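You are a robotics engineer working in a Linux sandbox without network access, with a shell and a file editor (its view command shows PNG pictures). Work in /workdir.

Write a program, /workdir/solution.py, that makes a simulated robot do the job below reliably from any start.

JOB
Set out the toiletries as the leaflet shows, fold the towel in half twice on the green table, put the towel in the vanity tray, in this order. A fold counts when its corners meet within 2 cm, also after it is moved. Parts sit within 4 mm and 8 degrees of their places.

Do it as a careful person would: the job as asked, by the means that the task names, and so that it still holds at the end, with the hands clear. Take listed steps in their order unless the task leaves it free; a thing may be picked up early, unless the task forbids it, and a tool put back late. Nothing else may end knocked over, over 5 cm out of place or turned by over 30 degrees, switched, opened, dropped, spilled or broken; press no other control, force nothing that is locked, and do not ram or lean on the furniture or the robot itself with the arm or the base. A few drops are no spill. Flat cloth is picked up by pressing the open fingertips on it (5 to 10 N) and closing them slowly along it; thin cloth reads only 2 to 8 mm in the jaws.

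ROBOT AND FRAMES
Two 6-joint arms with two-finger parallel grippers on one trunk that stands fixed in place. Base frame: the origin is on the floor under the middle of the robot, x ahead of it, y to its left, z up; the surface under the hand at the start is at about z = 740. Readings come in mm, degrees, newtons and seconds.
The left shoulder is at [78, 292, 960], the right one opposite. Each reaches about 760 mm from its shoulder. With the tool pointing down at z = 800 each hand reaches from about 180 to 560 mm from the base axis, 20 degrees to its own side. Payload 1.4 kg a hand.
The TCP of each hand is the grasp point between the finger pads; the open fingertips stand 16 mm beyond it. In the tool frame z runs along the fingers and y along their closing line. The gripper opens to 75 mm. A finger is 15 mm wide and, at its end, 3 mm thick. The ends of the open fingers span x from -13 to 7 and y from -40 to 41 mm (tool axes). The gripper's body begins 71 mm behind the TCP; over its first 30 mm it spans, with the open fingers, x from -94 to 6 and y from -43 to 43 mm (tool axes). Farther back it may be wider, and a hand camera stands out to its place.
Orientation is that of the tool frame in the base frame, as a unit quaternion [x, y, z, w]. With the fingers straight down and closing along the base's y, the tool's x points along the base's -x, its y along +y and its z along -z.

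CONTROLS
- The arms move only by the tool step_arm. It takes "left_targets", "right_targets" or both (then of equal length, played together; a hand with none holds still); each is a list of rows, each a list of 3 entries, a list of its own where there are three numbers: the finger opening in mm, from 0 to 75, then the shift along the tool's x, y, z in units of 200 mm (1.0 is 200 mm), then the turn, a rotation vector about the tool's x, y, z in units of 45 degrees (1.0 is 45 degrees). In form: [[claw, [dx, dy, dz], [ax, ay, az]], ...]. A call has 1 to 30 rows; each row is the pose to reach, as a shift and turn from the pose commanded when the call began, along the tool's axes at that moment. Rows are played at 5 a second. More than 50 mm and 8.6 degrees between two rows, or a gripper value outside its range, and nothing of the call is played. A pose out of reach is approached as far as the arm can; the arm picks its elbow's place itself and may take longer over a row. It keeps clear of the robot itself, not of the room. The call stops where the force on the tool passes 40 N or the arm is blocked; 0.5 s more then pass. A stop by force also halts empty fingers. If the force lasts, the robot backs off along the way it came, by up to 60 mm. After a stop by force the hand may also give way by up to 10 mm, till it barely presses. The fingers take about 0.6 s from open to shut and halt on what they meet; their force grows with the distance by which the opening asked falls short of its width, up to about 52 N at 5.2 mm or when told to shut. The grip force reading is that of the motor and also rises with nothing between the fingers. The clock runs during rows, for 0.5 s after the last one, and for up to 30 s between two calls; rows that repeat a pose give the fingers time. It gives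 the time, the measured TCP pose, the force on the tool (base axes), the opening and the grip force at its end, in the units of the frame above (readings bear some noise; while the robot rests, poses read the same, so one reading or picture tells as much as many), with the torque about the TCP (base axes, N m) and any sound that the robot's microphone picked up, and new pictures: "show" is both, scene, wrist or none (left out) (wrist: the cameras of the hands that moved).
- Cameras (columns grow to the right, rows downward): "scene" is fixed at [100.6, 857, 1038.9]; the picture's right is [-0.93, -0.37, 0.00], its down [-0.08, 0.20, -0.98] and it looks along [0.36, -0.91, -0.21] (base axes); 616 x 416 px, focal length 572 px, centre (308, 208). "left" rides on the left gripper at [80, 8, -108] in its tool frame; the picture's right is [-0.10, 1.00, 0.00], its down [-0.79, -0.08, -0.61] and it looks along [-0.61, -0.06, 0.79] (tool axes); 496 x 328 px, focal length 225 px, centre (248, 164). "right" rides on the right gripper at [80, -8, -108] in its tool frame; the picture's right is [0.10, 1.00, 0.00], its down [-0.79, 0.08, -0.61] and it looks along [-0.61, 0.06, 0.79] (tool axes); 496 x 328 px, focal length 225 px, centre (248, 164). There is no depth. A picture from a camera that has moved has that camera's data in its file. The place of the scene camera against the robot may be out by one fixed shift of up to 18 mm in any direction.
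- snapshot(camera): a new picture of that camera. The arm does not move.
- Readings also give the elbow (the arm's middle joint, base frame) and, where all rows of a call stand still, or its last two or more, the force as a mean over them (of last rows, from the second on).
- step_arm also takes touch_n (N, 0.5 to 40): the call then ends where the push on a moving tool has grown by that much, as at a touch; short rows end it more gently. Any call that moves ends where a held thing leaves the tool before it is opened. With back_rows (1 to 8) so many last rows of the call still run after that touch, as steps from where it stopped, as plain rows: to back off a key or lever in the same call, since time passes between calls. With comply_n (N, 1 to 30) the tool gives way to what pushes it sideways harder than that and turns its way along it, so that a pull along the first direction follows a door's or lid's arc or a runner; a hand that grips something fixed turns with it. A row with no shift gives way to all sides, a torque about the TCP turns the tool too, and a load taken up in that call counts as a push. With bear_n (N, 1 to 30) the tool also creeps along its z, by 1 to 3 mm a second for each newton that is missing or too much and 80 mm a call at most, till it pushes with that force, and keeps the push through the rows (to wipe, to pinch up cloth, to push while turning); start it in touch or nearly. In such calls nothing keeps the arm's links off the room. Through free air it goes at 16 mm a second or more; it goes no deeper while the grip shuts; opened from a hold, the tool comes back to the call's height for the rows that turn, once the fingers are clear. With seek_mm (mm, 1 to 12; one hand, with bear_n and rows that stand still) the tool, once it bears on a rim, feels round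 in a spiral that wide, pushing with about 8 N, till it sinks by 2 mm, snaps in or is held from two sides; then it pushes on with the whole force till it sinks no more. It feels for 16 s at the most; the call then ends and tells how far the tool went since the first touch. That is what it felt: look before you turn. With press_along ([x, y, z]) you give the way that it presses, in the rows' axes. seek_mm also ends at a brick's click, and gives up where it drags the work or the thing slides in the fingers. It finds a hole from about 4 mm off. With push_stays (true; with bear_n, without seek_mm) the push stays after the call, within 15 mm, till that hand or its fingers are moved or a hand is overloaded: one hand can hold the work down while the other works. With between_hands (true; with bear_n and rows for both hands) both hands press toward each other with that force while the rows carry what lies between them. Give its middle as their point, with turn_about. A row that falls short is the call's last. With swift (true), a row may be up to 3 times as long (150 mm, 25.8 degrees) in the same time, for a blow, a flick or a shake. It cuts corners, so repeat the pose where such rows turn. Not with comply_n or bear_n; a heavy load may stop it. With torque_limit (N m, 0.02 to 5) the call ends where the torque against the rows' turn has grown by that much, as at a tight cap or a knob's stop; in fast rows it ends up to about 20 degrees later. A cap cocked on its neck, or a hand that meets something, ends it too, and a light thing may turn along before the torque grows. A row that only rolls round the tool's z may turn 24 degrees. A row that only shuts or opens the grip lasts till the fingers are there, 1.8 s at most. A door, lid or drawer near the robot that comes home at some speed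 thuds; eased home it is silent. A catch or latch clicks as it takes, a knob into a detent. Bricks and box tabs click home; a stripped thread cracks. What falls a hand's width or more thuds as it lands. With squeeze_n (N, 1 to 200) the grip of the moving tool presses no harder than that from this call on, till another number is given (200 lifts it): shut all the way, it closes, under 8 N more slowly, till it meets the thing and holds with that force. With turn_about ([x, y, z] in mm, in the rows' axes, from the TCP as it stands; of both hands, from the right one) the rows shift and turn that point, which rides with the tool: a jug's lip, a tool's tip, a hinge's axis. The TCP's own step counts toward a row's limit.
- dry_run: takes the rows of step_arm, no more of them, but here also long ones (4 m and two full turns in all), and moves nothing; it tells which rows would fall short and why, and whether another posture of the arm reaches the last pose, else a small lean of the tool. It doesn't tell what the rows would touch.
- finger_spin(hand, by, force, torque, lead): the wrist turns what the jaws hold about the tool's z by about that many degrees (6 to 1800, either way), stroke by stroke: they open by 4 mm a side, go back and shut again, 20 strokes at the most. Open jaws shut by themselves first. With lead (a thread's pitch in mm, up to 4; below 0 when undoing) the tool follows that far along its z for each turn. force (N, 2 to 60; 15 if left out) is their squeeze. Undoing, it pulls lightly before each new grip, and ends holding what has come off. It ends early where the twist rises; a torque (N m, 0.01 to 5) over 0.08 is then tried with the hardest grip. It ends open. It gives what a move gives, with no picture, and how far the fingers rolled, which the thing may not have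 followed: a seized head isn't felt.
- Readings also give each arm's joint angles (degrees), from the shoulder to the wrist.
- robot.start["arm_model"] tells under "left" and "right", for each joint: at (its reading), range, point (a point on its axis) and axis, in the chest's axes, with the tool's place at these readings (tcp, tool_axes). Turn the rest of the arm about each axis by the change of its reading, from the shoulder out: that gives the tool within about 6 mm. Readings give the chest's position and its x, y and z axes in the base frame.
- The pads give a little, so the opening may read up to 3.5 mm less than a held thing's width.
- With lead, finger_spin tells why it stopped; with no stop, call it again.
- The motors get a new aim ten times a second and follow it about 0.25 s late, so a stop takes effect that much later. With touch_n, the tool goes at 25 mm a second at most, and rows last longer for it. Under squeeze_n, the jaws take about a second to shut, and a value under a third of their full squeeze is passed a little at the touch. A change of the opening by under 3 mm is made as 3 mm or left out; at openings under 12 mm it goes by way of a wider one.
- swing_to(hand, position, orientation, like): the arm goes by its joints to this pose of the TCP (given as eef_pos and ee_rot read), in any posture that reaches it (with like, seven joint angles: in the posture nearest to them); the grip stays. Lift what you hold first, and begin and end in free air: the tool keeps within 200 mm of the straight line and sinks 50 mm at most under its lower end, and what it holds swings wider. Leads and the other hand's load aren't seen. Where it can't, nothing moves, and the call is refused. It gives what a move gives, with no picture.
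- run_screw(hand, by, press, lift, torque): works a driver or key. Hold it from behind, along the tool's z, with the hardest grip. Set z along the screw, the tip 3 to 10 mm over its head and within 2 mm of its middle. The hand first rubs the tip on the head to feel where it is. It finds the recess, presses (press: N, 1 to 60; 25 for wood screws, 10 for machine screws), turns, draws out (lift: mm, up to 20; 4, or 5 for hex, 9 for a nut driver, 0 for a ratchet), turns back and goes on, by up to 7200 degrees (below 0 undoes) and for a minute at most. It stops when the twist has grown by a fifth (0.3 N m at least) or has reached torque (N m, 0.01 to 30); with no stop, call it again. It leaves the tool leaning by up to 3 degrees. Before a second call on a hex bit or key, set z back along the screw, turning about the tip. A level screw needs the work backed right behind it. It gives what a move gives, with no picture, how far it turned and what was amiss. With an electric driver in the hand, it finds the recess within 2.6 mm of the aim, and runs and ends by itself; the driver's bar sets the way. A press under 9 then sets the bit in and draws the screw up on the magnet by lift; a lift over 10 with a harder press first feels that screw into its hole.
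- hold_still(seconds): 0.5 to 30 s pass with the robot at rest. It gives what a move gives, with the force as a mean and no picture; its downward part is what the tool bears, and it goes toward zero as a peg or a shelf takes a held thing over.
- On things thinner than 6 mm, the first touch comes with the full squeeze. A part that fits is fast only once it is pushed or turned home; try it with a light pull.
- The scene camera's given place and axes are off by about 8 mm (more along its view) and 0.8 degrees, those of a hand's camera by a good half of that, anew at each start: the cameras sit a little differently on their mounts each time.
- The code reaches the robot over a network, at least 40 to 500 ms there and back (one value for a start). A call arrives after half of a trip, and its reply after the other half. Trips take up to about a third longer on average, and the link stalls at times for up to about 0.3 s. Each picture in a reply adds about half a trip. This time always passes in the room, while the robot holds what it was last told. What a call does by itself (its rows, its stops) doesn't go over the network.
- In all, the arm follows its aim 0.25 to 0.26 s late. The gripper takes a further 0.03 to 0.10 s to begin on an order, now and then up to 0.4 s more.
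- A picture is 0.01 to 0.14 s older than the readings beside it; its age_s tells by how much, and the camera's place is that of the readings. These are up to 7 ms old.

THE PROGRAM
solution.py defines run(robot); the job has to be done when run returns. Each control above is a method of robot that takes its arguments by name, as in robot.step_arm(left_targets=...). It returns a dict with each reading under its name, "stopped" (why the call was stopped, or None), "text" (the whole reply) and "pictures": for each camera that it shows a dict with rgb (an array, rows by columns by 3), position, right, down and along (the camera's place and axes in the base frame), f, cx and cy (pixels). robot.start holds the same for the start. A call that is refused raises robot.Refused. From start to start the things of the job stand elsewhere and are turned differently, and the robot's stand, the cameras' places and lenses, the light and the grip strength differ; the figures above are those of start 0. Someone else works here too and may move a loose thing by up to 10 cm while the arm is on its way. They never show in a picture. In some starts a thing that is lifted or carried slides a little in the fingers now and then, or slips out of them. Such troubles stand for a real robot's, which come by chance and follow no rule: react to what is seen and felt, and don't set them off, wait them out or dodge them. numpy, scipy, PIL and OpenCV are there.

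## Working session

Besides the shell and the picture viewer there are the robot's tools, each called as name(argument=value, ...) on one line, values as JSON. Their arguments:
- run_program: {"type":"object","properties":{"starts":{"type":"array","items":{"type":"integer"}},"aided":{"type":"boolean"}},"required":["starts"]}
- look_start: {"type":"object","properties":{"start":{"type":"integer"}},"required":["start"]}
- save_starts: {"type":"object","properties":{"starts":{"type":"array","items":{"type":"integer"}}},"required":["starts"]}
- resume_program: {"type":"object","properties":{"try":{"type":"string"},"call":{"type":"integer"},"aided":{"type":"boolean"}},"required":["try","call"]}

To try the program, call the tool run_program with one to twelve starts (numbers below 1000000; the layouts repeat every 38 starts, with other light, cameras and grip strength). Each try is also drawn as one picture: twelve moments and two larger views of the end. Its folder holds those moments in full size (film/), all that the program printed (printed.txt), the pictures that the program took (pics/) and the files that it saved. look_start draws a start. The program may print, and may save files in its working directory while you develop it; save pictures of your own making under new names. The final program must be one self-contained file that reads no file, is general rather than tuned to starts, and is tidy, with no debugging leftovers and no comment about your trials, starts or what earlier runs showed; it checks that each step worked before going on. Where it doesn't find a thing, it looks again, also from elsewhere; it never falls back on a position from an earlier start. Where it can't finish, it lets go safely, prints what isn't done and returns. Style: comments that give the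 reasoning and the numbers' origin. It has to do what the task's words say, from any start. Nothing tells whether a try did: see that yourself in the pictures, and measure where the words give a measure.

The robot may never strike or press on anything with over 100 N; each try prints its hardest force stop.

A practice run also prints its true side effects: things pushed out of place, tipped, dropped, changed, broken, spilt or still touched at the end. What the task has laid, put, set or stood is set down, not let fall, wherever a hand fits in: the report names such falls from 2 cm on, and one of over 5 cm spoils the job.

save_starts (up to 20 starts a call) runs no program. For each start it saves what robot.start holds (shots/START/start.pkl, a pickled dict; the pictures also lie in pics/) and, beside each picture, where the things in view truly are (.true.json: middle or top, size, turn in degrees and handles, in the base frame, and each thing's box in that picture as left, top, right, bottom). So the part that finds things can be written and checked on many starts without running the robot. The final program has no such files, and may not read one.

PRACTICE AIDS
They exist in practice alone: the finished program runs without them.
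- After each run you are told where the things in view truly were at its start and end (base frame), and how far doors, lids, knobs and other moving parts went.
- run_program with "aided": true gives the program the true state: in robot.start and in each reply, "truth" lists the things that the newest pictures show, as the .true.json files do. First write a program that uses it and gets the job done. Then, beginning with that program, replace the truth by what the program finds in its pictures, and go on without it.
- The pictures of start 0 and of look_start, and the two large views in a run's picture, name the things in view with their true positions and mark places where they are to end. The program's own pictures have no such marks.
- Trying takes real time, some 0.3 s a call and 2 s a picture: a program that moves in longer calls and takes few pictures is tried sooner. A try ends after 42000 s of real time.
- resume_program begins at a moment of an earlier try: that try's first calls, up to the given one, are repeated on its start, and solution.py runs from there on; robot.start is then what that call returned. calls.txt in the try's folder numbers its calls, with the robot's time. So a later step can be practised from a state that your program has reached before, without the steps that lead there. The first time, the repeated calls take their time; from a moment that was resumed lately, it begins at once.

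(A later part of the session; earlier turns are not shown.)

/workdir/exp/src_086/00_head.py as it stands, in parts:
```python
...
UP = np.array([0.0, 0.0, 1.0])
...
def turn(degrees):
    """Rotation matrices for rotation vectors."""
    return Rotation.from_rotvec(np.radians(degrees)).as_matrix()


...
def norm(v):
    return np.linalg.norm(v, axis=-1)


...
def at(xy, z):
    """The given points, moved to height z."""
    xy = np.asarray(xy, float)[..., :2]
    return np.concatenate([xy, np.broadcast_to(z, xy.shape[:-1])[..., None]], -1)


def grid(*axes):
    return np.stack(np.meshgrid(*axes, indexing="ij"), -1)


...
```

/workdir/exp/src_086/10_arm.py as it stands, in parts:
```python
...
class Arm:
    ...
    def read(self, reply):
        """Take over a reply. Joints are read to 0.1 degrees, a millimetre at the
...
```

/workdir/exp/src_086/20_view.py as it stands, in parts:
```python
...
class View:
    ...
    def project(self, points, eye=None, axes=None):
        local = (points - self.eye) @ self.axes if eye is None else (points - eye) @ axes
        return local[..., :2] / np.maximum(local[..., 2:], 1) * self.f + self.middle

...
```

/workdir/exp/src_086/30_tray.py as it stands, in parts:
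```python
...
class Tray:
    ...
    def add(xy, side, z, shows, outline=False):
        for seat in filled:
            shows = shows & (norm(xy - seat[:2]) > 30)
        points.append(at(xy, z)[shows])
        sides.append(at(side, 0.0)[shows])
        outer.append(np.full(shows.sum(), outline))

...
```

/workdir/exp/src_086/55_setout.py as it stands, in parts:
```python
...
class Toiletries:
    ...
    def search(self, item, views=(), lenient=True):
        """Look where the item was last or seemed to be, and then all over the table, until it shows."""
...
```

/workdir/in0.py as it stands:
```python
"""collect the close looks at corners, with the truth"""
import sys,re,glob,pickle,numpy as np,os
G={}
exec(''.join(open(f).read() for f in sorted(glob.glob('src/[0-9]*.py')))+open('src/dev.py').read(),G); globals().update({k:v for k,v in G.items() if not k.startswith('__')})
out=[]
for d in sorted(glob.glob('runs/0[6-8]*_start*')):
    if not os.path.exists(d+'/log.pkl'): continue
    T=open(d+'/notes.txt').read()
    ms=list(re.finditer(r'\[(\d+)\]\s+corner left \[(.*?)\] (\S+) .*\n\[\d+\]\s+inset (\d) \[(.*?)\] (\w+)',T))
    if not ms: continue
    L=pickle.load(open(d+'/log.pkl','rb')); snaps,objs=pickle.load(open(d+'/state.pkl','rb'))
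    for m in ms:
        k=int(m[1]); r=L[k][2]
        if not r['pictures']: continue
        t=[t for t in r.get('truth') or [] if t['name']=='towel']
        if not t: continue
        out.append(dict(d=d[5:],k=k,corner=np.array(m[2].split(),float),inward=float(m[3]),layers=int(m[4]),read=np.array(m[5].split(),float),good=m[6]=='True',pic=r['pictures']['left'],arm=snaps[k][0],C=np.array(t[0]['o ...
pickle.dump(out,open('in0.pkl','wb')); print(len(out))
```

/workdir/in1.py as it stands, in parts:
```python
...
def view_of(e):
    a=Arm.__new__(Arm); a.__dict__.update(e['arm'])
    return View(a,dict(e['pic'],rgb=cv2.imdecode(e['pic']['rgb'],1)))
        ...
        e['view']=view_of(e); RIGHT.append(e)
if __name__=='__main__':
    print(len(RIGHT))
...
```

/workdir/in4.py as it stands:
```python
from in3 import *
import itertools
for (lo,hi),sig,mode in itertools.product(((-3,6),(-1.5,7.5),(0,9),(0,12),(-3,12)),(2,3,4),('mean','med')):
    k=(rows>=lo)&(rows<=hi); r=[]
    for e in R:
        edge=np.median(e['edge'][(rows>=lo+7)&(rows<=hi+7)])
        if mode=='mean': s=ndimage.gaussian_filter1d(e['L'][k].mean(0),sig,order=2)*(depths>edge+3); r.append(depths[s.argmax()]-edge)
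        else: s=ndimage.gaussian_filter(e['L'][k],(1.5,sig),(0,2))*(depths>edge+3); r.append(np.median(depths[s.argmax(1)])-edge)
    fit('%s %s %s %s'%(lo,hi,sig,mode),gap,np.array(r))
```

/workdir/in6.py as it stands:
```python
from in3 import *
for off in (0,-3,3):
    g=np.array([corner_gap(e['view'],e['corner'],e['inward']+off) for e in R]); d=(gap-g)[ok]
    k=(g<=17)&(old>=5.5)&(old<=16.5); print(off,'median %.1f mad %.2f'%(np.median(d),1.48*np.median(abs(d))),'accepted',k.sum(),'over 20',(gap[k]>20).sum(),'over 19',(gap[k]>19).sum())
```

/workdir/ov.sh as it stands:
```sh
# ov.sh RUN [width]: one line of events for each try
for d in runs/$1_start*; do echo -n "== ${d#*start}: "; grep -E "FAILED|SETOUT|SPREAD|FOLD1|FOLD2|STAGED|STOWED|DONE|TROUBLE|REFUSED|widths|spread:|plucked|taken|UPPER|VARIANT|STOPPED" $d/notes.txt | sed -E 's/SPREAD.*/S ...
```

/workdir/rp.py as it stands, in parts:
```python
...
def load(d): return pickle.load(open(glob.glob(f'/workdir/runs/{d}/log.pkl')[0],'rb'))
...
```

```bash
cd /workdir && for d in runs/096_start*; do echo -n "== ${d#*start}: "; grep -E "FAILED|SPREAD|FOLD1|FOLD2|STOWED|DONE|TROUBLE|REFUSED|\]   gap|spread:|plucked|taken|UPPER|STOPPED|inset 4" $d/notes.txt | sed -E 's/^\[[0-9]+\] +//; s/SPREAD.*/SPREAD/; s/(FOLD1|FOLD2) .* D/\1/; s/(STAGED|STOWED) .* D/\1/; s/(plucked|taken) .*/\1/; s/; the commanded.*//; s/stopped in row [0-9]+//; s/the towel.s //; s/ +/ /g' | tr '\n' '|' | cut -c1-1500; cat $d/printed.txt; done
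```

```text
== 1212: spread: an arm did not get to its goal|SPREAD|FOLD1 [1, 21]|gap 21.19 20.60 7.00|FAILED 1 corners do not meet|UPPER|FOLD1 [9, 17]|gap 17.67 14.99 3.00|FAILED 1 corners do not meet|UPPER|FOLD1 [6, 9]|gap 12.28 10.00 0.83|FOLD2 [16]|inset 4 [ 5.45 -12.39 0. ] True|STOWED 14|DONE|
== 1235: SPREAD|FOLD1 [3, 18]|gap 16.40 16.58 7.00|FAILED 1 corners do not meet|UPPER|FOLD1 [4, 9]|gap 11.74 11.98 4.75|FOLD2 [15]|inset 4 [ 8.23 -13.32 0. ] True|STOWED 12|DONE|
== 1240: SPREAD|FOLD1 [6, 16]|gap 14.23 12.00 7.00|FOLD2 [14]|inset 4 [ 4.68 -6.25 0. ] True|STOWED 12|DONE|
== 1241: SPREAD|FOLD1 [3, 13]|gap 14.92 9.07 7.00|FOLD2 [14]|inset 4 [ -1.25 -11.93 0. ] True|STOWED 14|DONE|
== 1242: taken|SPREAD|FOLD1 [4, 20]|gap 19.90 16.50 7.00|FAILED 1 corners do not meet|UPPER|FAILED 0 edge is not where it should be|UPPER|STOPPED (left hand): the held thing left the tool|FAILED 0 the towel is not in the fingers|UPPER|FOLD1 [8, 10]|gap 11.77 8.36 3.90|FOLD2 [15]|inset 4 [ 2.7 -8.53 0. ] True|STOWED 12|DONE|
== 1243: TROUBLE the soap cannot be brought to its well|SPREAD|FOLD1 [2, 22]|gap 21.39 18.83 7.00|FAILED 1 corners do not meet|UPPER|FAILED 0 edge is not where it should be|UPPER|STOPPED (left hand): the held thing left the tool|FOLD1 [1, 7]|gap 8.82 1.78 3.00|FAILED 1 corners do not meet|UPPER|FOLD1 [0, 13]|gap 13.49 9.50 6.35|FOLD2 [13]|inset 4 [ 3.52 -11.56 0. ] True|STOWED 13|DONE|
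== 1244: SPREAD|FOLD1 [3, 13]|gap 13.87 12.00 7.00|FOLD2 [11]|inset 4 [-0.18 -7. 0. ] True|STOWED 10|DONE|
== 1245: STOPPED (right hand): the held thing left the tool|TROUBLE (right hand): the held thing left the tool|SPREAD|FAILED 0 the towel is not in the fingers|taken|SPREAD|FOLD1 [4, 9]|gap 10.57 8.00 7.00|FOLD2 [12]|inset 4 [ 0.5 -15. 0. ] True|STOWED 13|DONE|
== 1246: TROUBLE the dental kit is no longer where it was|STOPPED (right hand): the held thing left the tool|TROUBLE the soap has slipped out|SPREAD|FOLD1 [9, 23]|gap 21.79 19.55 7.00|FAILED 1 corners do not meet|UPPER|FAILED 0 edge is not where it should be|plucked|spread: the towel is not in the fingers|STOPPED (left hand): the held thing left the tool|taken|SPREAD|FOLD1 [2, 15]|gap 17.19 13.31 3.00|FAILED 1 corners do not meet|UPPER|FOLD1 [2, 12]|gap 13.85 9.00 1.37|FOLD2 [12]|inset 4 [ 0.58 -16.02 0. ] True|STOWED 10|DONE|
== 1247: SPREAD|FOLD1 [7, 9]|gap 10.54 5.72 7.00|FOLD2 [17]|inset 4 [ -0.34 -13. 0. ] True|STOWED 15|DONE|
== 1250: STOPPED (left hand): the held thing left the tool|TROUBLE (left hand): the held thing left the tool|STOPPED (left hand): the held thing left the tool|TROUBLE (left hand): the held thing left the tool|taken|taken|SPREAD|FOLD1 [20, 13]|gap 14.70 6.68 7.00|FOLD2 [21]|inset 4 [ 5.31 -2.08 0. ] True|STOWED 17|DONE|
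== 1273: TROUBLE the soap is not where it was put|STOPPED (right hand): the held thing left the tool|taken|taken|taken|taken|taken|spread: a part of the towel is out of reach|SPREAD|FOLD1 [3, 16]|gap 24.75 20.37 7.00|FAILED 1 corners do not meet|UPPER|FOLD1 [6, 15]|gap 15.41 11.49 3.00|FOLD2 [14]|inset 4 [ 5.74 -13.86 0. ] True|STOWED 11|DONE|
```

```bash
cd /workdir && grep -B8 -A26 "FOLD1" runs/096_start1250/notes.txt | cut -c1-170; cat > an27.py <<'E'
"""overshoot of the upper layer at the left corner: reading against truth"""
import sys,re,glob,numpy as np
np.set_printoptions(linewidth=200,suppress=True,precision=1)
rows=[];names=[]
for run in sys.argv[1:]:
  for d in sorted(glob.glob(f'runs/{run}_start*')):
    try: T=open(d+'/notes.txt').read()
    except OSError: continue
    if '] site' not in T: continue
    yaw=np.radians(float(re.search(r'\] site \[.*?\] (-?\d+)',T)[1])); A=np.array([[np.cos(yaw),-np.sin(yaw)],[np.sin(yaw),np.cos(yaw)],[0,0]])
    parts=T.split('] FOLD1 ')
    for before,part in zip(parts,parts[1:]):
        P=np.array(eval(re.match(r'(\[\[.*?\]\])',part)[1]),float)
        m=re.search(r'corner left \[(.*?)\].*\n.*inset 2 \[(.*?)\]',part.split('FAILED')[0]); 
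        if not m: continue
        low=np.array(re.findall(r'corner left \[(.*?)\]',before)[-1].split(),float)
        L=sorted(np.flatnonzero(P[:,1]>0),key=lambda i:P[i,2])
        if len(L)!=2: continue
        f=re.search(r'FOLD2 .* D \[(\d+)\]',part); s=re.search(r'STOWED .* D (\d+)',part)
        rows.append((*((np.array(m[1].split(),float)-low)@A),*(np.array(m[2].split(),float)@A),*(P[L[1]]-P[L[0]])[:2],int(f[1]) if f else -1,int(s[1]) if s else -1)); names.append(d[5:])
R=np.array(rows); print(len(R),np.corrcoef(R[:,1],R[:,5])[0,1],(R[:,5]-R[:,1]).mean(),(R[:,5]-R[:,1]).std())
for i in np.argsort(R[:,1])[-12:]: print(R[i],names[i])
print()
for i in np.argsort(np.hypot(R[:,4],R[:,5]))[-12:]: print(R[i],names[i])
E
python3 an27.py 069 07? 085 096
```

```text
[785]   led left [ 0.61 -3.37 -1.75] [0 0 0] gap 2.50
[785]   led right [ 2.25  6.5  -1.16] [ 0 50  8] gap 2.30
[789]   corner left [144.5 683.2 742.8] -28.80 [0.7  0.82]
[789]   corner right [265.2 297.  742.8] 63.80 [0.86 1.  ]
[790] coming back [[18,206,3],[0,-189,3],[56,-189,76],[54,186,61]] tips [[56,161,77],[57,-171,77]] D [41, 55]
[791]   led left [ 1.01 -0.69 -0.32] [0 0 0] gap 2.50
[791]   led right [ 1.46  5.32 -2.29] [ 0 50 16] gap 2.30
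[791] down [[16,207,3],[0,-184,3],[13,-160,14],[36,204,8]] tips [[28,181,17],[13,-142,15]] D [20, 27]
[794] FOLD1 [[13,205,3],[-13,-180,3],[-10,-167,11],[32,203,8]]   D [20, 13]
[807] shot 3 cover 0.53 [[147. 672. 743.] [254. 302. 743.] [253. 315. 751.] [166. 677. 748.]] 0.52
[807]   widths [143.8 145.5]
[807] strip [[13,205,3],[-13,-180,3],[-10,-167,11],[32,203,8]]   D [20, 13]
[810]   corner left [145.4 675.7 742.8] -26.10 [0.84 1.  ]
[810]   inset 2 [ 9.48 -0.32  0.  ] True
[813]   corner left [255.2 297.  742.8] 61.50 [0.86 1.  ]
[813]   inset 2 [2.81 8.13 0.  ] True
[813]   gap 14.70 6.68 7.00
[813]   inside -6.00 6.68 28.90
[821]   pinch left [ 2.84  0.9  -1.23] gap 5.30 [ 1.5 -3.1  3.5] pitch 0 felt -0.94
[822] pinched [[13,205,3],[-9,-172,13],[-8,-150,25],[32,203,8]] tips [[35,-154,6]] D [20, 22]
[824]   led left [ 2.86 -1.89  1.29] [0 0 0] gap 4.40
[826] over [[13,205,3],[-2,-41,78],[6,-30,79],[20,-2,5]] tips [[60,159,73]] D [45]
[827]   led left [ 4.28 -2.9   1.05] [0 0 0] gap 4.40
[828] down [[13,205,3],[9,2,34],[15,9,34],[20,-1,5]] tips [[64,192,27]] D [20]
[831] FOLD2 [[14,205,3],[5,8,31],[11,18,26],[19,-1,5]]   D [21]
[842] shot 3 cover 0.26 [[148. 672. 743.] [150. 681. 774.] [152. 693. 769.] [166. 677. 748.]] 0.27
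[842] packet [ 39. 485. 740.] 106.50 [205.5 144.5]
[845]   corner left [143.  674.  742.8] -22.30 [0.66 1.  ]
[845]   inset 4 [ 5.31 -2.08  0.  ] True
[852] tray [np.int64(85), np.int64(33), np.int64(96), np.int64(78)] [ 0.93 11.53  2.8   4.7 ]
[862] shot 3 cover 0.26 [[148. 672. 743.] [150. 681. 774.] [152. 693. 769.] [166. 677. 748.]] 0.27
[862] packet [ 39.  487.1 740. ] 106.50 [206.6 143.5]
[865]   slid [-1.63  5.79  0.39] [0.8 2.4 1.9]
[877] shot 3 cover 0.25 [[208. 439. 743.] [205. 446. 773.] [201. 457. 769.] [221. 451. 747.]] 0.27
[877] packet [-35.8 304.1 740. ] 138.00 [205.2 142.1]
152 0.45745069758781715 2.2140648625460577 4.594108409819521
[ 1.6  6.3  3.  -1.   0.   3.  14.  14. ] 096_start1241
[ 1.8  6.3  4.  -1.1  1.   3.  18.  14. ] 072_start1051
[-7.3  6.6 10.   0.   1.   5.  18.  14. ] 071_start1047
[-2.3  6.8 11.  -0.2  5.   8.  13.  15. ] 073_start1066
[-0.4  7.1  8.  -0.7  6.  11.  25.  21. ] 075_start1086
[-3.   7.4  6.  -0.2  0.   6.  18.  13. ] 069_start1024
[-1.7  7.9  4.  -0.   1.  11.  20.  15. ] 069_start1014
[-6.8  8.1  7.  -0.2  4.  14.  16.  12. ] 069_start1012
[-5.4  8.2  9.   0.   4.   8.  14.  -1. ] 069_start1026
[-4.   8.4  9.5 -0.2  4.   6.  11.  11. ] 076_start1089
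[-1.9  8.7  8.  -0.1  4.   8.  14.  12. ] 069_start1028
[-4.4 11.6  6.  -0.2  3.  11.  16.  13. ] 069_start1013

[ -2.6   1.   -0.   -1.  -10.   -1.   16.   14. ] 076_start1092
[-4.4  2.1  9.  -0.2 10.  -4.  21.  14. ] 069_start1026
[-1.7  7.9  4.  -0.   1.  11.  20.  15. ] 069_start1014
[-1.6 -1.7  8.5  0.4  5.  10.  14.  14. ] 069_start1060
[-4.4 11.6  6.  -0.2  3.  11.  16.  13. ] 069_start1013
[-4.8 -4.   1.  -0.1 -9.   8.  -1.  -1. ] 076_start1094
[-0.4  7.1  8.  -0.7  6.  11.  25.  21. ] 075_start1086
[ -5.1  -6.6   2.9  -3.1 -12.   -4.   -1.   -1. ] 076_start1094
[-6.8  8.1  7.  -0.2  4.  14.  16.  12. ] 069_start1012
[-1.7 -7.4  8.8 -3.5 19.  -2.  21.  17. ] 096_start1250
[ -1.3  -0.9   9.4 -11.5   8.  -19.   25.   -1. ] 070_start1029
[ -1.6   0.5   9.4  -4.2   7.  -24.   25.   22. ] 074_start1078
```

```bash
cd /workdir && sed -i 's/0\[6-8\]\*/0[6-9]*/' in0.py && python3 in0.py && cat > in7.py <<'E'
from in1 import *
LEFT=[]; seen=set()
for e in D:
    if e['layers']==2 and e['inward']<0 and (k:=(e['d'],tuple(e['C'].ravel()))) not in seen and not seen.add(k):
        C=e['C']; P=C[np.argsort(norm((C-e['corner'])[:,:2]))[:2]]; P=P[np.argsort(P[:,2])]
        e['true']=(P[1]-P[0])@turn((e['inward']-45)*UP); e['z']=P[:,2]-740; e['own']=e['read']@turn((e['inward']-45)*UP)
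        if abs(e['own'][0])<=9 and abs(e['own'][1])<=16 and norm(e['true'][:2])<60: e['view']=view_of(e); LEFT.append(e)
LEFT.sort(key=lambda e:-norm(e['true'][:2])); print(len(LEFT))
if __name__=='__main__':
    tiles=[]
    for e in LEFT[:8]+LEFT[8::len(LEFT)//17][:16]:
        g=at(grid(np.arange(-12,68,.36),np.arange(-12,58,.36)),0.)
        pts=at(e['corner']+g@turn((45-e['inward'])*UP),753.)
        im=cv2.remap(e['view'].rgb,e['view'].project(pts).astype(np.float32),None,cv2.INTER_CUBIC)
        im=np.clip(im*[.83,1,.85],0,255).astype(np.uint8).copy()
        cv2.circle(im,(int((e['true'][1]+12)/.36),int((e['true'][0]+12)/.36)),2,(255,0,0),-1); cv2.circle(im,(33,33),2,(0,255,255),-1)
        cv2.putText(im,'%s'%e['d'].replace('start',''),(2,200),0,.4,(0,0,255))
        cv2.putText(im,'t%d,%d z%d,%d r%d,%d'%(*e['true'][:2].round(),*e['z'],*e['own'][:2].round()),(2,215),0,.4,(0,0,255))
        tiles.append(im)
    cv2.imwrite('/tmp/in7.png',np.vstack([np.hstack(tiles[i:i+8]) for i in range(0,24,8)])[...,::-1])
E
python3 in7.py
```

```text
546
177
```

View /tmp/in7.png

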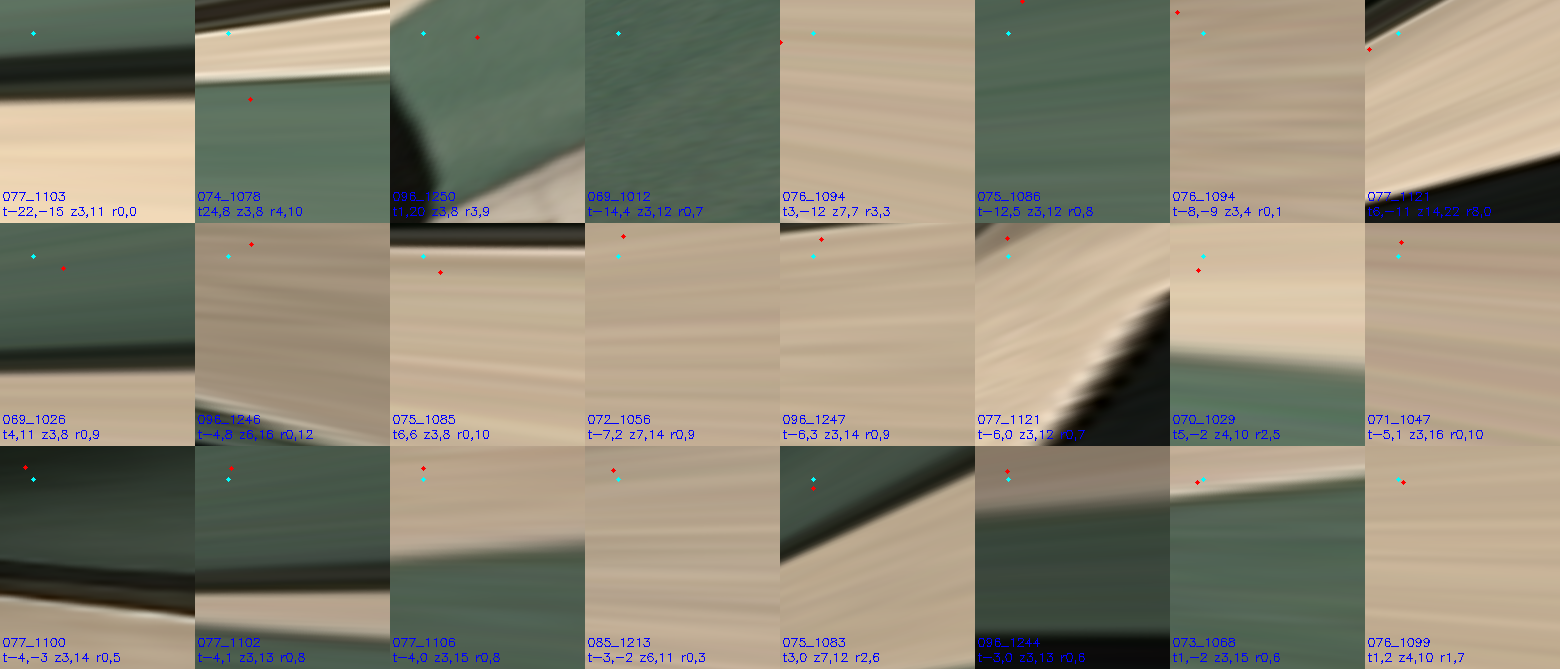

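```bash
cd /workdir && sed -i "s/arm=snaps\[k\]\[0\]/arm=snaps[k-1][0]/" in0.py && python3 in0.py && python3 in7.py && python3 in6.py && python3 in4.py | sed -n '1p;14,25p' && python3 in3.py | head -10
```

```text
546
177
174
0 median -0.1 mad 1.86 accepted 105 over 20 0 over 19 2
-3 median 0.1 mad 1.78 accepted 110 over 20 0 over 19 4
3 median -0.3 mad 2.01 accepted 103 over 20 0 over 19 2
174
0 9 2 mean               [6.31, 0.71] sd 3.76 mad 1.83 max 6.7 min -22.4
0 9 2 med                [6.15, 0.71] sd 3.59 mad 1.75 max 6.8 min -22.5
0 9 3 mean               [6.31, 0.72] sd 3.84 mad 1.63 max 7.0 min -23.0
0 9 3 med                [6.1, 0.74] sd 3.58 mad 1.63 max 7.1 min -23.3
0 9 4 mean               [6.43, 0.72] sd 3.83 mad 1.79 max 6.8 min -23.2
0 9 4 med                [6.17, 0.74] sd 3.68 mad 1.71 max 6.9 min -23.2
0 12 2 mean              [6.09, 0.73] sd 3.33 mad 1.80 max 7.4 min -23.3
0 12 2 med               [5.99, 0.74] sd 3.29 mad 1.72 max 7.1 min -22.9
0 12 3 mean              [6.23, 0.74] sd 3.67 mad 1.73 max 7.3 min -23.6
0 12 3 med               [6.25, 0.73] sd 3.56 mad 1.74 max 7.0 min -22.4
0 12 4 mean              [6.26, 0.75] sd 3.52 mad 1.73 max 7.1 min -23.6
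0 12 4 med               [6.32, 0.73] sd 3.55 mad 1.77 max 7.2 min -22.8
174
old                      [5.16, 0.81] sd 2.65 mad 2.31 max 6.1 min -10.4
near                     [4.54, 0.82] sd 3.12 mad 1.47 max 4.6 min -33.9
near,mid                 [4.51, 0.81, 0.02] sd 3.14 mad 1.45 max 4.6 min -34.2
near,old                 [4.07, 0.64, 0.23] sd 2.64 mad 1.47 max 4.6 min -26.4
near,z                   [6.3, 0.84, -0.19] sd 3.11 mad 1.37 max 6.4 min -34.4
parts                    [4.76, 0.6, -0.78, 0.22, -0.02, 0.36] sd 3.07 mad 1.43 max 4.2 min -33.6
gap old                  [5.52, 0.82] sd 2.50 mad 2.33 max 8.6 min -6.8
gap near                 [5.29, 0.8] sd 3.26 mad 1.61 max 6.9 min -33.9
gap near mid             [5.24, 0.76, 0.07] sd 3.30 mad 1.52 max 6.8 min -34.8
```

View /tmp/in7.png

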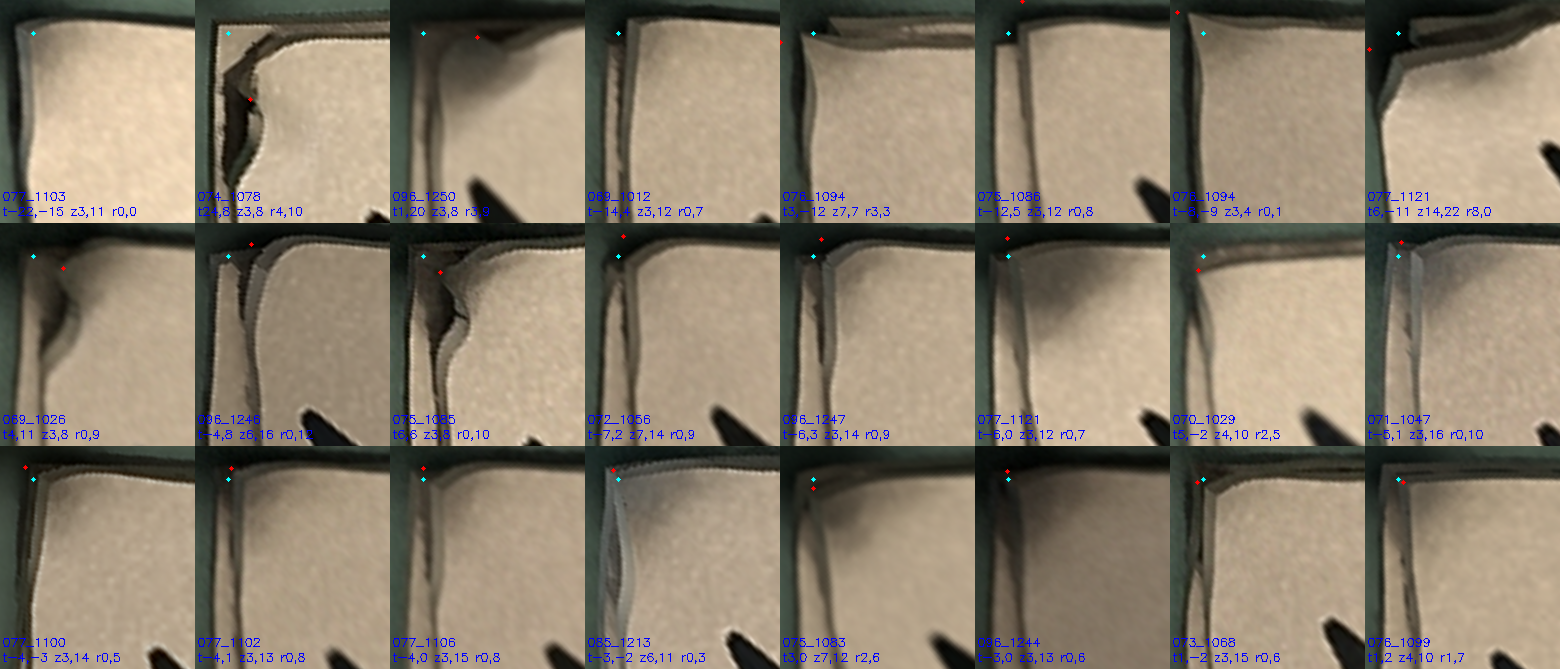

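```bash
cd /workdir && for s in 1242 1243 1246; do echo == $s; grep -B30 -m1 "FAILED 0" runs/096_start$s/notes.txt | grep -v "   led" | cut -c1-150; done; echo; grep -c UPPER runs/07[4-7]*/notes.txt runs/085*/notes.txt | awk -F: '{s+=$2} END {print "UPPER earlier",s}'; grep -E "UPPER|FAILED 0|FOLD1" runs/07[4-7]*/notes.txt runs/085*/notes.txt | grep -A1 UPPER | grep FAILED | cut -c1-140
python3 - <<'E'
import pickle,re,cv2,numpy as np
T=[]
for s in (1242,1243,1246):
    d=f'runs/096_start{s}'; L=pickle.load(open(d+'/log.pkl','rb')); k=int(re.search(r'\[(\d+)\] FAILED 0',open(d+'/notes.txt').read())[1])
    P=[cv2.resize(cv2.imdecode(p['rgb'],1),(496,328)) for e in L[:k+1] if isinstance(e[2],dict) for p in e[2]['pictures'].values()][-3:]
    T.append(np.hstack(P))
cv2.imwrite('/tmp/up.png',np.vstack(T)[...,::-1])
E
```

```text
== 1242
[553]   inset 2 [ 5.98 -0.47  0.  ] True
[556]   corner left [258.1  38.4 742.8] 41.70 [0.77 1.  ]
[556]   inset 2 [ 1.29 16.45  0.  ] True
[556]   gap 19.90 16.50 7.00
[556] FAILED 1 the towel's corners do not meet
[556] site [292.7 233.5 740. ] -5 [-165.  510.  740.] 0.00 0.00
[566] shot 3 cover 0.52 [[296. 430. 748.] [261.  36. 743.] [259.  56. 751.] [297. 434. 755.]] 0.52
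[566] UPPER
[569]   corner left [293.9 437.9 742.8] -50.70 [0.75 1.  ]
[569]   inset 2 [ 5.98 -0.47  0.  ] True
[572]   corner left [255.6  38.6 742.8] 41.70 [0.72 1.  ]
[572]   inset 2 [ 1.33 16.95  0.  ] True
[581]   corner left [296.5 446.1 742.8] -53.08 [0.78 0.89]
[581]   corner right [251.9  38.6 742.8] 43.32 [0.79 1.  ]
[581]   tucks [0. 0.]
[581] hover [[-13,197,8],[-14,-199,3],[-18,-179,11],[-13,201,15]]   D [4, 20]
[584]   pinch left [-2.29 -1.26 -2.67] gap 3.80 [-4.3 -0.5  6.6] pitch 0 felt -2.73
[584]   pinch right [ 0.12 -3.05  2.59] gap 2.70 [-2.8 -2.7  5.6] pitch 0 felt 3.02
[586] pinched [[8,190,14],[1,-198,3],[2,-178,8],[8,200,23]] tips [[9,188,4],[-2,-163,10]] D [9, 20]
[586]   run-up 60
[590] hanging [[-70,180,320],[-129,-112,70],[-60,-188,307],[-73,188,329]] tips [[-63,177,313],[-59,-179,318]] D [9]
[596]   no match [0.45 0.98]
[596] FAILED 0 the towel's edge is not where it should be
== 1243
[387]   inset 2 [ 8.95 -0.94  0.  ] True
[390]   corner left [285.  102.  742.8] 39.00 [0.85 1.  ]
[390]   inset 2 [11.43 17.9   0.  ] True
[390]   gap 21.39 18.83 7.00
[390] FAILED 1 the towel's corners do not meet
[390] site [329.9 287.6 740. ] -5 [-185.  410.  740.] 3.24 3.24
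[397] shot 2 cover 0.53 [[329. 494. 747.] [286. 103. 743.] [291. 124. 754.] [332. 493. 754.]] 0.52
[397] UPPER
[400]   corner left [326.7 501.8 742.8] -51.00 [0.82 1.  ]
[400]   inset 2 [ 8.85 -1.94  0.  ] True
[403]   corner left [284.3 102.2 742.8] 39.00 [0.82 1.  ]
[403]   inset 2 [ 8.4  17.72  0.  ] True
[412]   corner left [327.3 504.9 742.8] -51.06 [0.82 0.97]
[412]   corner right [283.7 104.7 742.8] 37.74 [0.91 1.  ]
[412]   tucks [0. 0.]
[412] hover [[-18,205,7],[-27,-188,3],[-24,-167,14],[-16,204,14]]   D [2, 22]
[415]   pinch left [ 0.89 -0.67 -2.09] gap 4.00 [-3.4 -1.4  6.3] pitch 0 felt -2.55
[415]   pinch right [-1.04 -1.47 -0.69] gap 2.70 [-4.  -4.5  6.2] pitch 15 felt 0.50
[417] pinched [[9,203,13],[-23,-188,3],[-3,-166,20],[10,203,24]] tips [[9,192,5],[-3,-148,6]] D [1, 30]
[417]   run-up 90
[421] hanging [[-98,190,319],[-164,-98,79],[-87,-197,325],[-101,190,329]] tips [[-93,176,313],[-87,-176,314]] D [3]
[427]   no match [0.46 1.  ]
[427] FAILED 0 the towel's edge is not where it should be
== 1246
[446]   inset 2 [11.98  0.63  0.  ] True
[449]   corner left [329.1  51.6 742.8] 48.00 [0.83 1.  ]
[449]   inset 2 [ 0.48 19.55  0.  ] True
[449]   gap 21.79 19.55 7.00
[449] FAILED 1 the towel's corners do not meet
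[450] site [329.8 245.6 740. ] 0 [-195.  520.  740.] 2.92 2.92
[460] shot 3 cover 0.54 [[312. 444. 746.] [332.  51. 743.] [330.  74. 753.] [320. 450. 756.]] 0.53
[460] UPPER
[463]   corner left [311.2 454.7 742.8] -40.60 [0.74 1.  ]
[463]   inset 2 [11.98  0.63  0.  ] True
[466]   corner left [328.5  53.4 742.8] 46.80 [0.82 1.  ]
[466]   inset 2 [ 1.03 18.58  0.  ] True
[475]   corner left [308.7 464.7 742.8] -41.34 [0.6  0.79]
[475]   corner right [329.7  50.3 742.8] 48.66 [0.9 1. ]
[475]   tucks [0. 0.]
[475] hover [[-18,199,6],[2,-195,3],[0,-172,13],[-10,204,16]]   D [9, 23]
[478]   pinch left [-2.   -0.81 -0.97] gap 3.80 [-3.9  0.5  8.8] pitch 0 felt -0.43
[478]   pinch right [-2.68 -0.87  1.7 ] gap 2.60 [-5.3 -3.4  6.3] pitch 10 felt 2.24
[480] pinched [[11,186,15],[5,-193,3],[20,-175,18],[11,205,19]] tips [[10,197,6],[19,-155,9]] D [19, 23]
[480]   run-up 90
[484] hanging [[-95,169,317],[-156,-109,67],[-95,-194,321],[-97,187,326]] tips [[-92,178,311],[-89,-178,316]] D [18]
[490]   no match [0.49 0.89]
[490] FAILED 0 the towel's edge is not where it should be

UPPER earlier 15
runs/077_start1103/notes.txt:[432] FAILED 0 the towel's edge is not where it should be
runs/077_start1121/notes.txt:[631] FAILED 0 the towel's edge is not where it should be
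```

View /tmp/up.png

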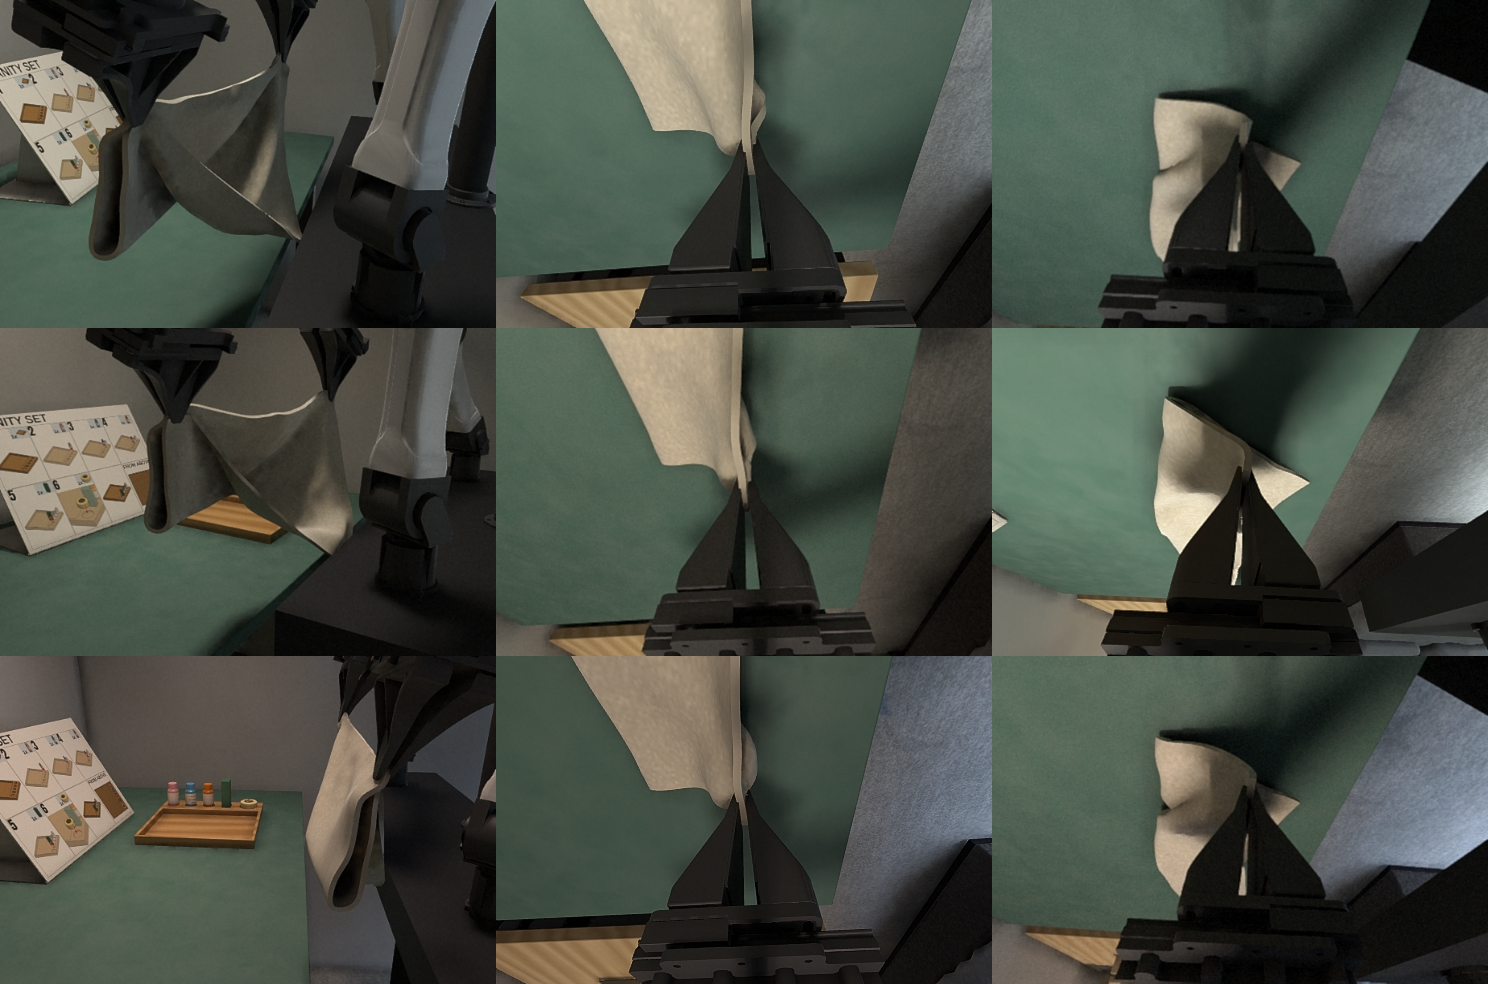

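```bash
cd /workdir && cat > an28.py <<'E'
import sys,re,glob,numpy as np
rows=[]
for run in sys.argv[1:]:
  for d in sorted(glob.glob(f'runs/{run}_start*')):
    try: T=open(d+'/notes.txt').read()
    except OSError: continue
    for part in T.split('] UPPER')[1:]:
        part=re.split('FAILED|FOLD1|shot',part)[0]
        h=re.search(r'hover (\[\[.*?\]\])',part); p=re.search(r'pinched (\[\[.*?\]\]) tips (\[\[.*?\]\])',part); g=re.findall(r'pinch (\w+) \[(.*?)\] gap (\S+).*pitch (\S+)',part); u=re.search(r'hanging (\[\[.*?\]\])',part)
        if not(h and p): continue
        H,P,tips=(np.array(eval(x),float) for x in (h[1],p[1],p[2])); ins=re.findall(r'inset 2 \[(.*?)\]',part)
        for i,(name,off,gap,pitch) in enumerate(g):
            k=np.flatnonzero(H[:,1]*(1-2*i)>0)
            t=tips[tips[:,1]*(1-2*i)>0]
            if len(k)!=2: continue
            lo,up=k[np.argsort(H[k,2])]
            led=re.findall(r'led %s .* gap (\S+)'%name,part)
            Z=np.array(eval(u[1]))[[lo,up],2] if u else None
            rows.append((float(gap),name,'later',led[:2],'up-lo',(H[up]-H[lo])[:2].tolist(),'z',H[[lo,up],2].tolist(),'tip-up',(t[0]-H[up])[:2].tolist() if len(t) else None,'moved',(P-H)[[lo,up],0].tolist(),'inset',round(float(ins[i].split()[0])),'held',None if Z is None else (Z>200).astype(int).tolist(),d[5:]))
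for r in sorted(rows,key=lambda r:r[:2]): print(*r)
E
python3 an28.py 07? 085 096 | sed 's/\.0\([],]\)/\1/g'
```

```text
1.5 left later ['1.50', '1.50'] up-lo [-11, -6] z [14, 22] tip-up [19, -10] moved [15, 20] inset 2 held [0, 1] 077_start1121
1.9 right later ['0.00'] up-lo [-117, -74] z [3, 3] tip-up [13, 20] moved [2, 11] inset 0 held None 096_start1242
2.2 left later ['2.20', '1.90'] up-lo [0, 3] z [3, 15] tip-up [26, -2] moved [12, 28] inset 8 held [0, 1] 096_start1235
2.5 left later ['2.50', '2.50'] up-lo [2, 4] z [3, 14] tip-up [27, -11] moved [12, 27] inset 9 held [0, 1] 076_start1091
2.5 left later ['2.50', '2.50'] up-lo [-10, -1] z [3, 10] tip-up [19, -13] moved [1, 18] inset 1 held [0, 1] 076_start1091
2.5 left later ['2.50', '2.50'] up-lo [-15, 22] z [3, 11] tip-up [19, -19] moved [1, 19] inset 0 held [0, 1] 077_start1103
2.5 left later ['2.50', '2.50'] up-lo [0, 3] z [3, 12] tip-up [20, -13] moved [4, 21] inset 3 held [0, 1] 085_start1222
2.5 left later ['2.50', '2.50'] up-lo [2, 5] z [6, 15] tip-up [25, -16] moved [6, 25] inset 8 held [0, 1] 096_start1243
2.5 left later ['2.50', '2.50'] up-lo [0, -1] z [3, 14] tip-up [20, -13] moved [3, 20] inset 4 held [0, 1] 096_start1243
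2.5 left later ['2.50', '2.50'] up-lo [1, 2] z [3, 12] tip-up [23, -4] moved [9, 23] inset 6 held [0, 1] 096_start1273
2.5 right later ['2.50', '2.50'] up-lo [-5, 27] z [3, 17] tip-up [22, 18] moved [7, 23] inset 1 held [0, 1] 073_start1072
2.5 right later ['2.50', '2.50'] up-lo [-7, 20] z [3, 12] tip-up [21, 24] moved [2, 16] inset 2 held [0, 1] 076_start1091
2.5 right later ['2.40', '1.90'] up-lo [-7, -81] z [3, 3] tip-up [19, 30] moved [7, 12] inset 0 held [0, 1] 096_start1243
2.6 left later ['2.60', '2.30'] up-lo [-1, 0] z [4, 9] tip-up [20, -3] moved [7, 21] inset 2 held [0, 1] 076_start1094
2.6 left later ['2.60', '2.60'] up-lo [-9, -4] z [5, 13] tip-up [19, -12] moved [3, 21] inset 1 held [0, 1] 096_start1212
2.6 left later ['2.60', '2.40'] up-lo [-2, 0] z [5, 16] tip-up [20, -7] moved [6, 21] inset 1 held [0, 1] 096_start1246
2.6 right later ['2.60', '2.60'] up-lo [-11, 21] z [3, 10] tip-up [18, 21] moved [-3, 18] inset 1 held [0, 1] 076_start1094
2.6 right later ['2.60', '2.60'] up-lo [-5, 16] z [3, 9] tip-up [22, 24] moved [10, 24] inset 0 held [0, 1] 076_start1094
2.6 right later ['2.60', '2.60'] up-lo [-2, 23] z [3, 13] tip-up [19, 17] moved [3, 20] inset 1 held [0, 1] 096_start1246
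2.6 right later ['2.60', '2.60'] up-lo [-2, 15] z [10, 14] tip-up [20, 18] moved [4, 20] inset 2 held [0, 1] 096_start1246
2.7 left later [] up-lo [-2, 5] z [3, 13] tip-up [23, -11] moved [4, 21] inset 3 held None 073_start1062
2.7 left later ['2.70', '2.70'] up-lo [8, 6] z [3, 16] tip-up [22, -11] moved [28, 24] inset 13 held [0, 1] 073_start1068
2.7 left later ['2.70', '2.70'] up-lo [2, 4] z [3, 14] tip-up [28, -10] moved [7, 28] inset 9 held [0, 1] 076_start1092
2.7 left later ['2.70', '2.50'] up-lo [3, 3] z [3, 13] tip-up [22, -13] moved [6, 22] inset 8 held [0, 1] 076_start1097
2.7 left later ['2.70', '2.70'] up-lo [8, 7] z [5, 9] tip-up [11, -26] moved [-5, 5] inset -1 held [0, 1] 096_start1242
2.7 right later ['2.70', '2.30'] up-lo [-2, 18] z [3, 9] tip-up [23, 15] moved [9, 22] inset 2 held [0, 1] 073_start1068
2.7 right later ['2.70', '2.40'] up-lo [-5, 21] z [3, 7] tip-up [19, 16] moved [3, 21] inset 1 held [0, 1] 076_start1092
2.7 right later ['2.70', '2.50'] up-lo [-3, 22] z [3, 11] tip-up [20, 17] moved [3, 21] inset 3 held [0, 1] 076_start1097
2.7 right later ['2.70', '2.70'] up-lo [-4, 20] z [3, 11] tip-up [16, 16] moved [15, 20] inset 1 held [0, 1] 096_start1242
2.7 right later ['2.50', '2.50'] up-lo [3, 21] z [3, 14] tip-up [21, 19] moved [4, 21] inset 8 held [0, 1] 096_start1243
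2.8 right later ['2.80', '2.70'] up-lo [-216, -119] z [9, 10] tip-up [19, 28] moved [0, 18] inset 0 held [0, 1] 077_start1121
2.9 left later ['2.90', '2.90'] up-lo [-12, -4] z [7, 7] tip-up [23, -10] moved [-2, 24] inset 4 held [0, 1] 076_start1094
2.9 left later [] up-lo [0, 3] z [3, 13] tip-up [24, -10] moved [3, 25] inset 6 held None 077_start1100
2.9 right later ['2.90', '2.60'] up-lo [2, 24] z [3, 9] tip-up [24, 18] moved [6, 24] inset 8 held [0, 1] 076_start1094
2.9 right later ['2.60', '2.60'] up-lo [-8, 25] z [3, 13] tip-up [25, 16] moved [7, 26] inset 1 held [0, 1] 076_start1094
2.9 right later ['2.60', '2.60'] up-lo [0, 21] z [3, 17] tip-up [27, 21] moved [7, 22] inset -1 held [0, 1] 096_start1212
2.9 right later ['2.60', '2.60'] up-lo [-4, 17] z [3, 14] tip-up [26, 18] moved [19, 22] inset -5 held [0, 1] 096_start1212
3.1 left later [] up-lo [-1, 6] z [3, 12] tip-up [23, -11] moved [6, 20] inset 3 held None 073_start1062
3.1 left later ['3.10', '3.10'] up-lo [-9, 8] z [3, 4] tip-up [20, -9] moved [7, 21] inset 0 held [0, 1] 076_start1094
3.1 left later ['2.90', '2.70'] up-lo [2, 1] z [3, 14] tip-up [21, -14] moved [1, 22] inset 10 held [0, 1] 077_start1103
3.1 left later ['2.90', '2.60'] up-lo [1, 1] z [6, 15] tip-up [24, -4] moved [15, 24] inset 7 held [0, 1] 096_start1212
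3.1 right later ['3.10', '3.00'] up-lo [-2, 8] z [3, 12] tip-up [21, 19] moved [2, 19] inset 3 held [0, 1] 085_start1222
3.2 right later ['3.00', '3.00'] up-lo [9, 13] z [3, 9] tip-up [14, 34] moved [-2, 13] inset 1 held [0, 1] 096_start1273
3.3 right later ['3.10', '3.00'] up-lo [0, 7] z [3, 16] tip-up [24, 14] moved [7, 22] inset 6 held [0, 1] 096_start1243
3.4 left later ['2.90', '2.90'] up-lo [2, 4] z [3, 12] tip-up [26, -11] moved [6, 26] inset 12 held [0, 1] 073_start1072
3.4 left later ['3.10', '3.10'] up-lo [-2, 2] z [5, 15] tip-up [33, 2] moved [6, 34] inset 8 held [0, 1] 076_start1094
3.4 right later ['3.10', '3.10'] up-lo [-1, 26] z [3, 8] tip-up [29, 15] moved [10, 28] inset 10 held [0, 1] 076_start1091
3.4 right later ['3.40', '3.30'] up-lo [2, 9] z [7, 20] tip-up [19, 24] moved [18, 20] inset 4 held [1, 1] 077_start1103
3.4 right later ['3.00', '3.00'] up-lo [-120, -60] z [3, 3] tip-up [18, 20] moved [1, 20] inset 0 held [0, 1] 096_start1242
3.5 left later ['2.90', '2.90'] up-lo [4, 4] z [3, 13] tip-up [20, -13] moved [5, 21] inset 8 held [0, 1] 077_start1100
3.5 left later ['3.40', '2.70'] up-lo [0, 7] z [3, 12] tip-up [29, -3] moved [31, 30] inset 7 held [1, 1] 077_start1121
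3.5 right later ['3.50', '3.50'] up-lo [-10, 7] z [3, 7] tip-up [16, 33] moved [-3, 18] inset -1 held [0, 1] 077_start1100
3.8 left later ['3.80', '3.80'] up-lo [0, 4] z [8, 15] tip-up [22, -13] moved [21, 21] inset 6 held [1, 1] 096_start1242
3.8 left later ['3.80'] up-lo [1, 9] z [11, 16] tip-up [26, -16] moved [28, 26] inset 8 held None 096_start1242
3.8 left later ['3.80', '3.80'] up-lo [8, 5] z [6, 16] tip-up [20, -7] moved [29, 21] inset 12 held [1, 1] 096_start1246
3.8 right later ['3.80', '3.80'] up-lo [9, 14] z [3, 11] tip-up [24, 21] moved [33, 26] inset 14 held [1, 1] 077_start1103
4.0 left later ['4.00', '4.00'] up-lo [2, -1] z [7, 14] tip-up [25, -12] moved [27, 26] inset 9 held [1, 1] 096_start1243
4.1 right later ['3.60', '3.60'] up-lo [-4, 10] z [3, 15] tip-up [12, 40] moved [-28, 9] inset 4 held [0, 1] 077_start1121
4.3 right later ['3.80', '3.80'] up-lo [-3, 18] z [3, 16] tip-up [26, 25] moved [8, 23] inset -1 held [0, 1] 096_start1235
7.0 right later [] up-lo [-3, 14] z [3, 9] tip-up [36, 33] moved [25, 30] inset 33 held None 073_start1062
7.4 right later [] up-lo [0, 17] z [3, 10] tip-up [35, 28] moved [15, 32] inset 43 held None 073_start1062
8.0 right later [] up-lo [-6, 12] z [3, 9] tip-up [39, 31] moved [32, 34] inset 34 held None 077_start1100
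```

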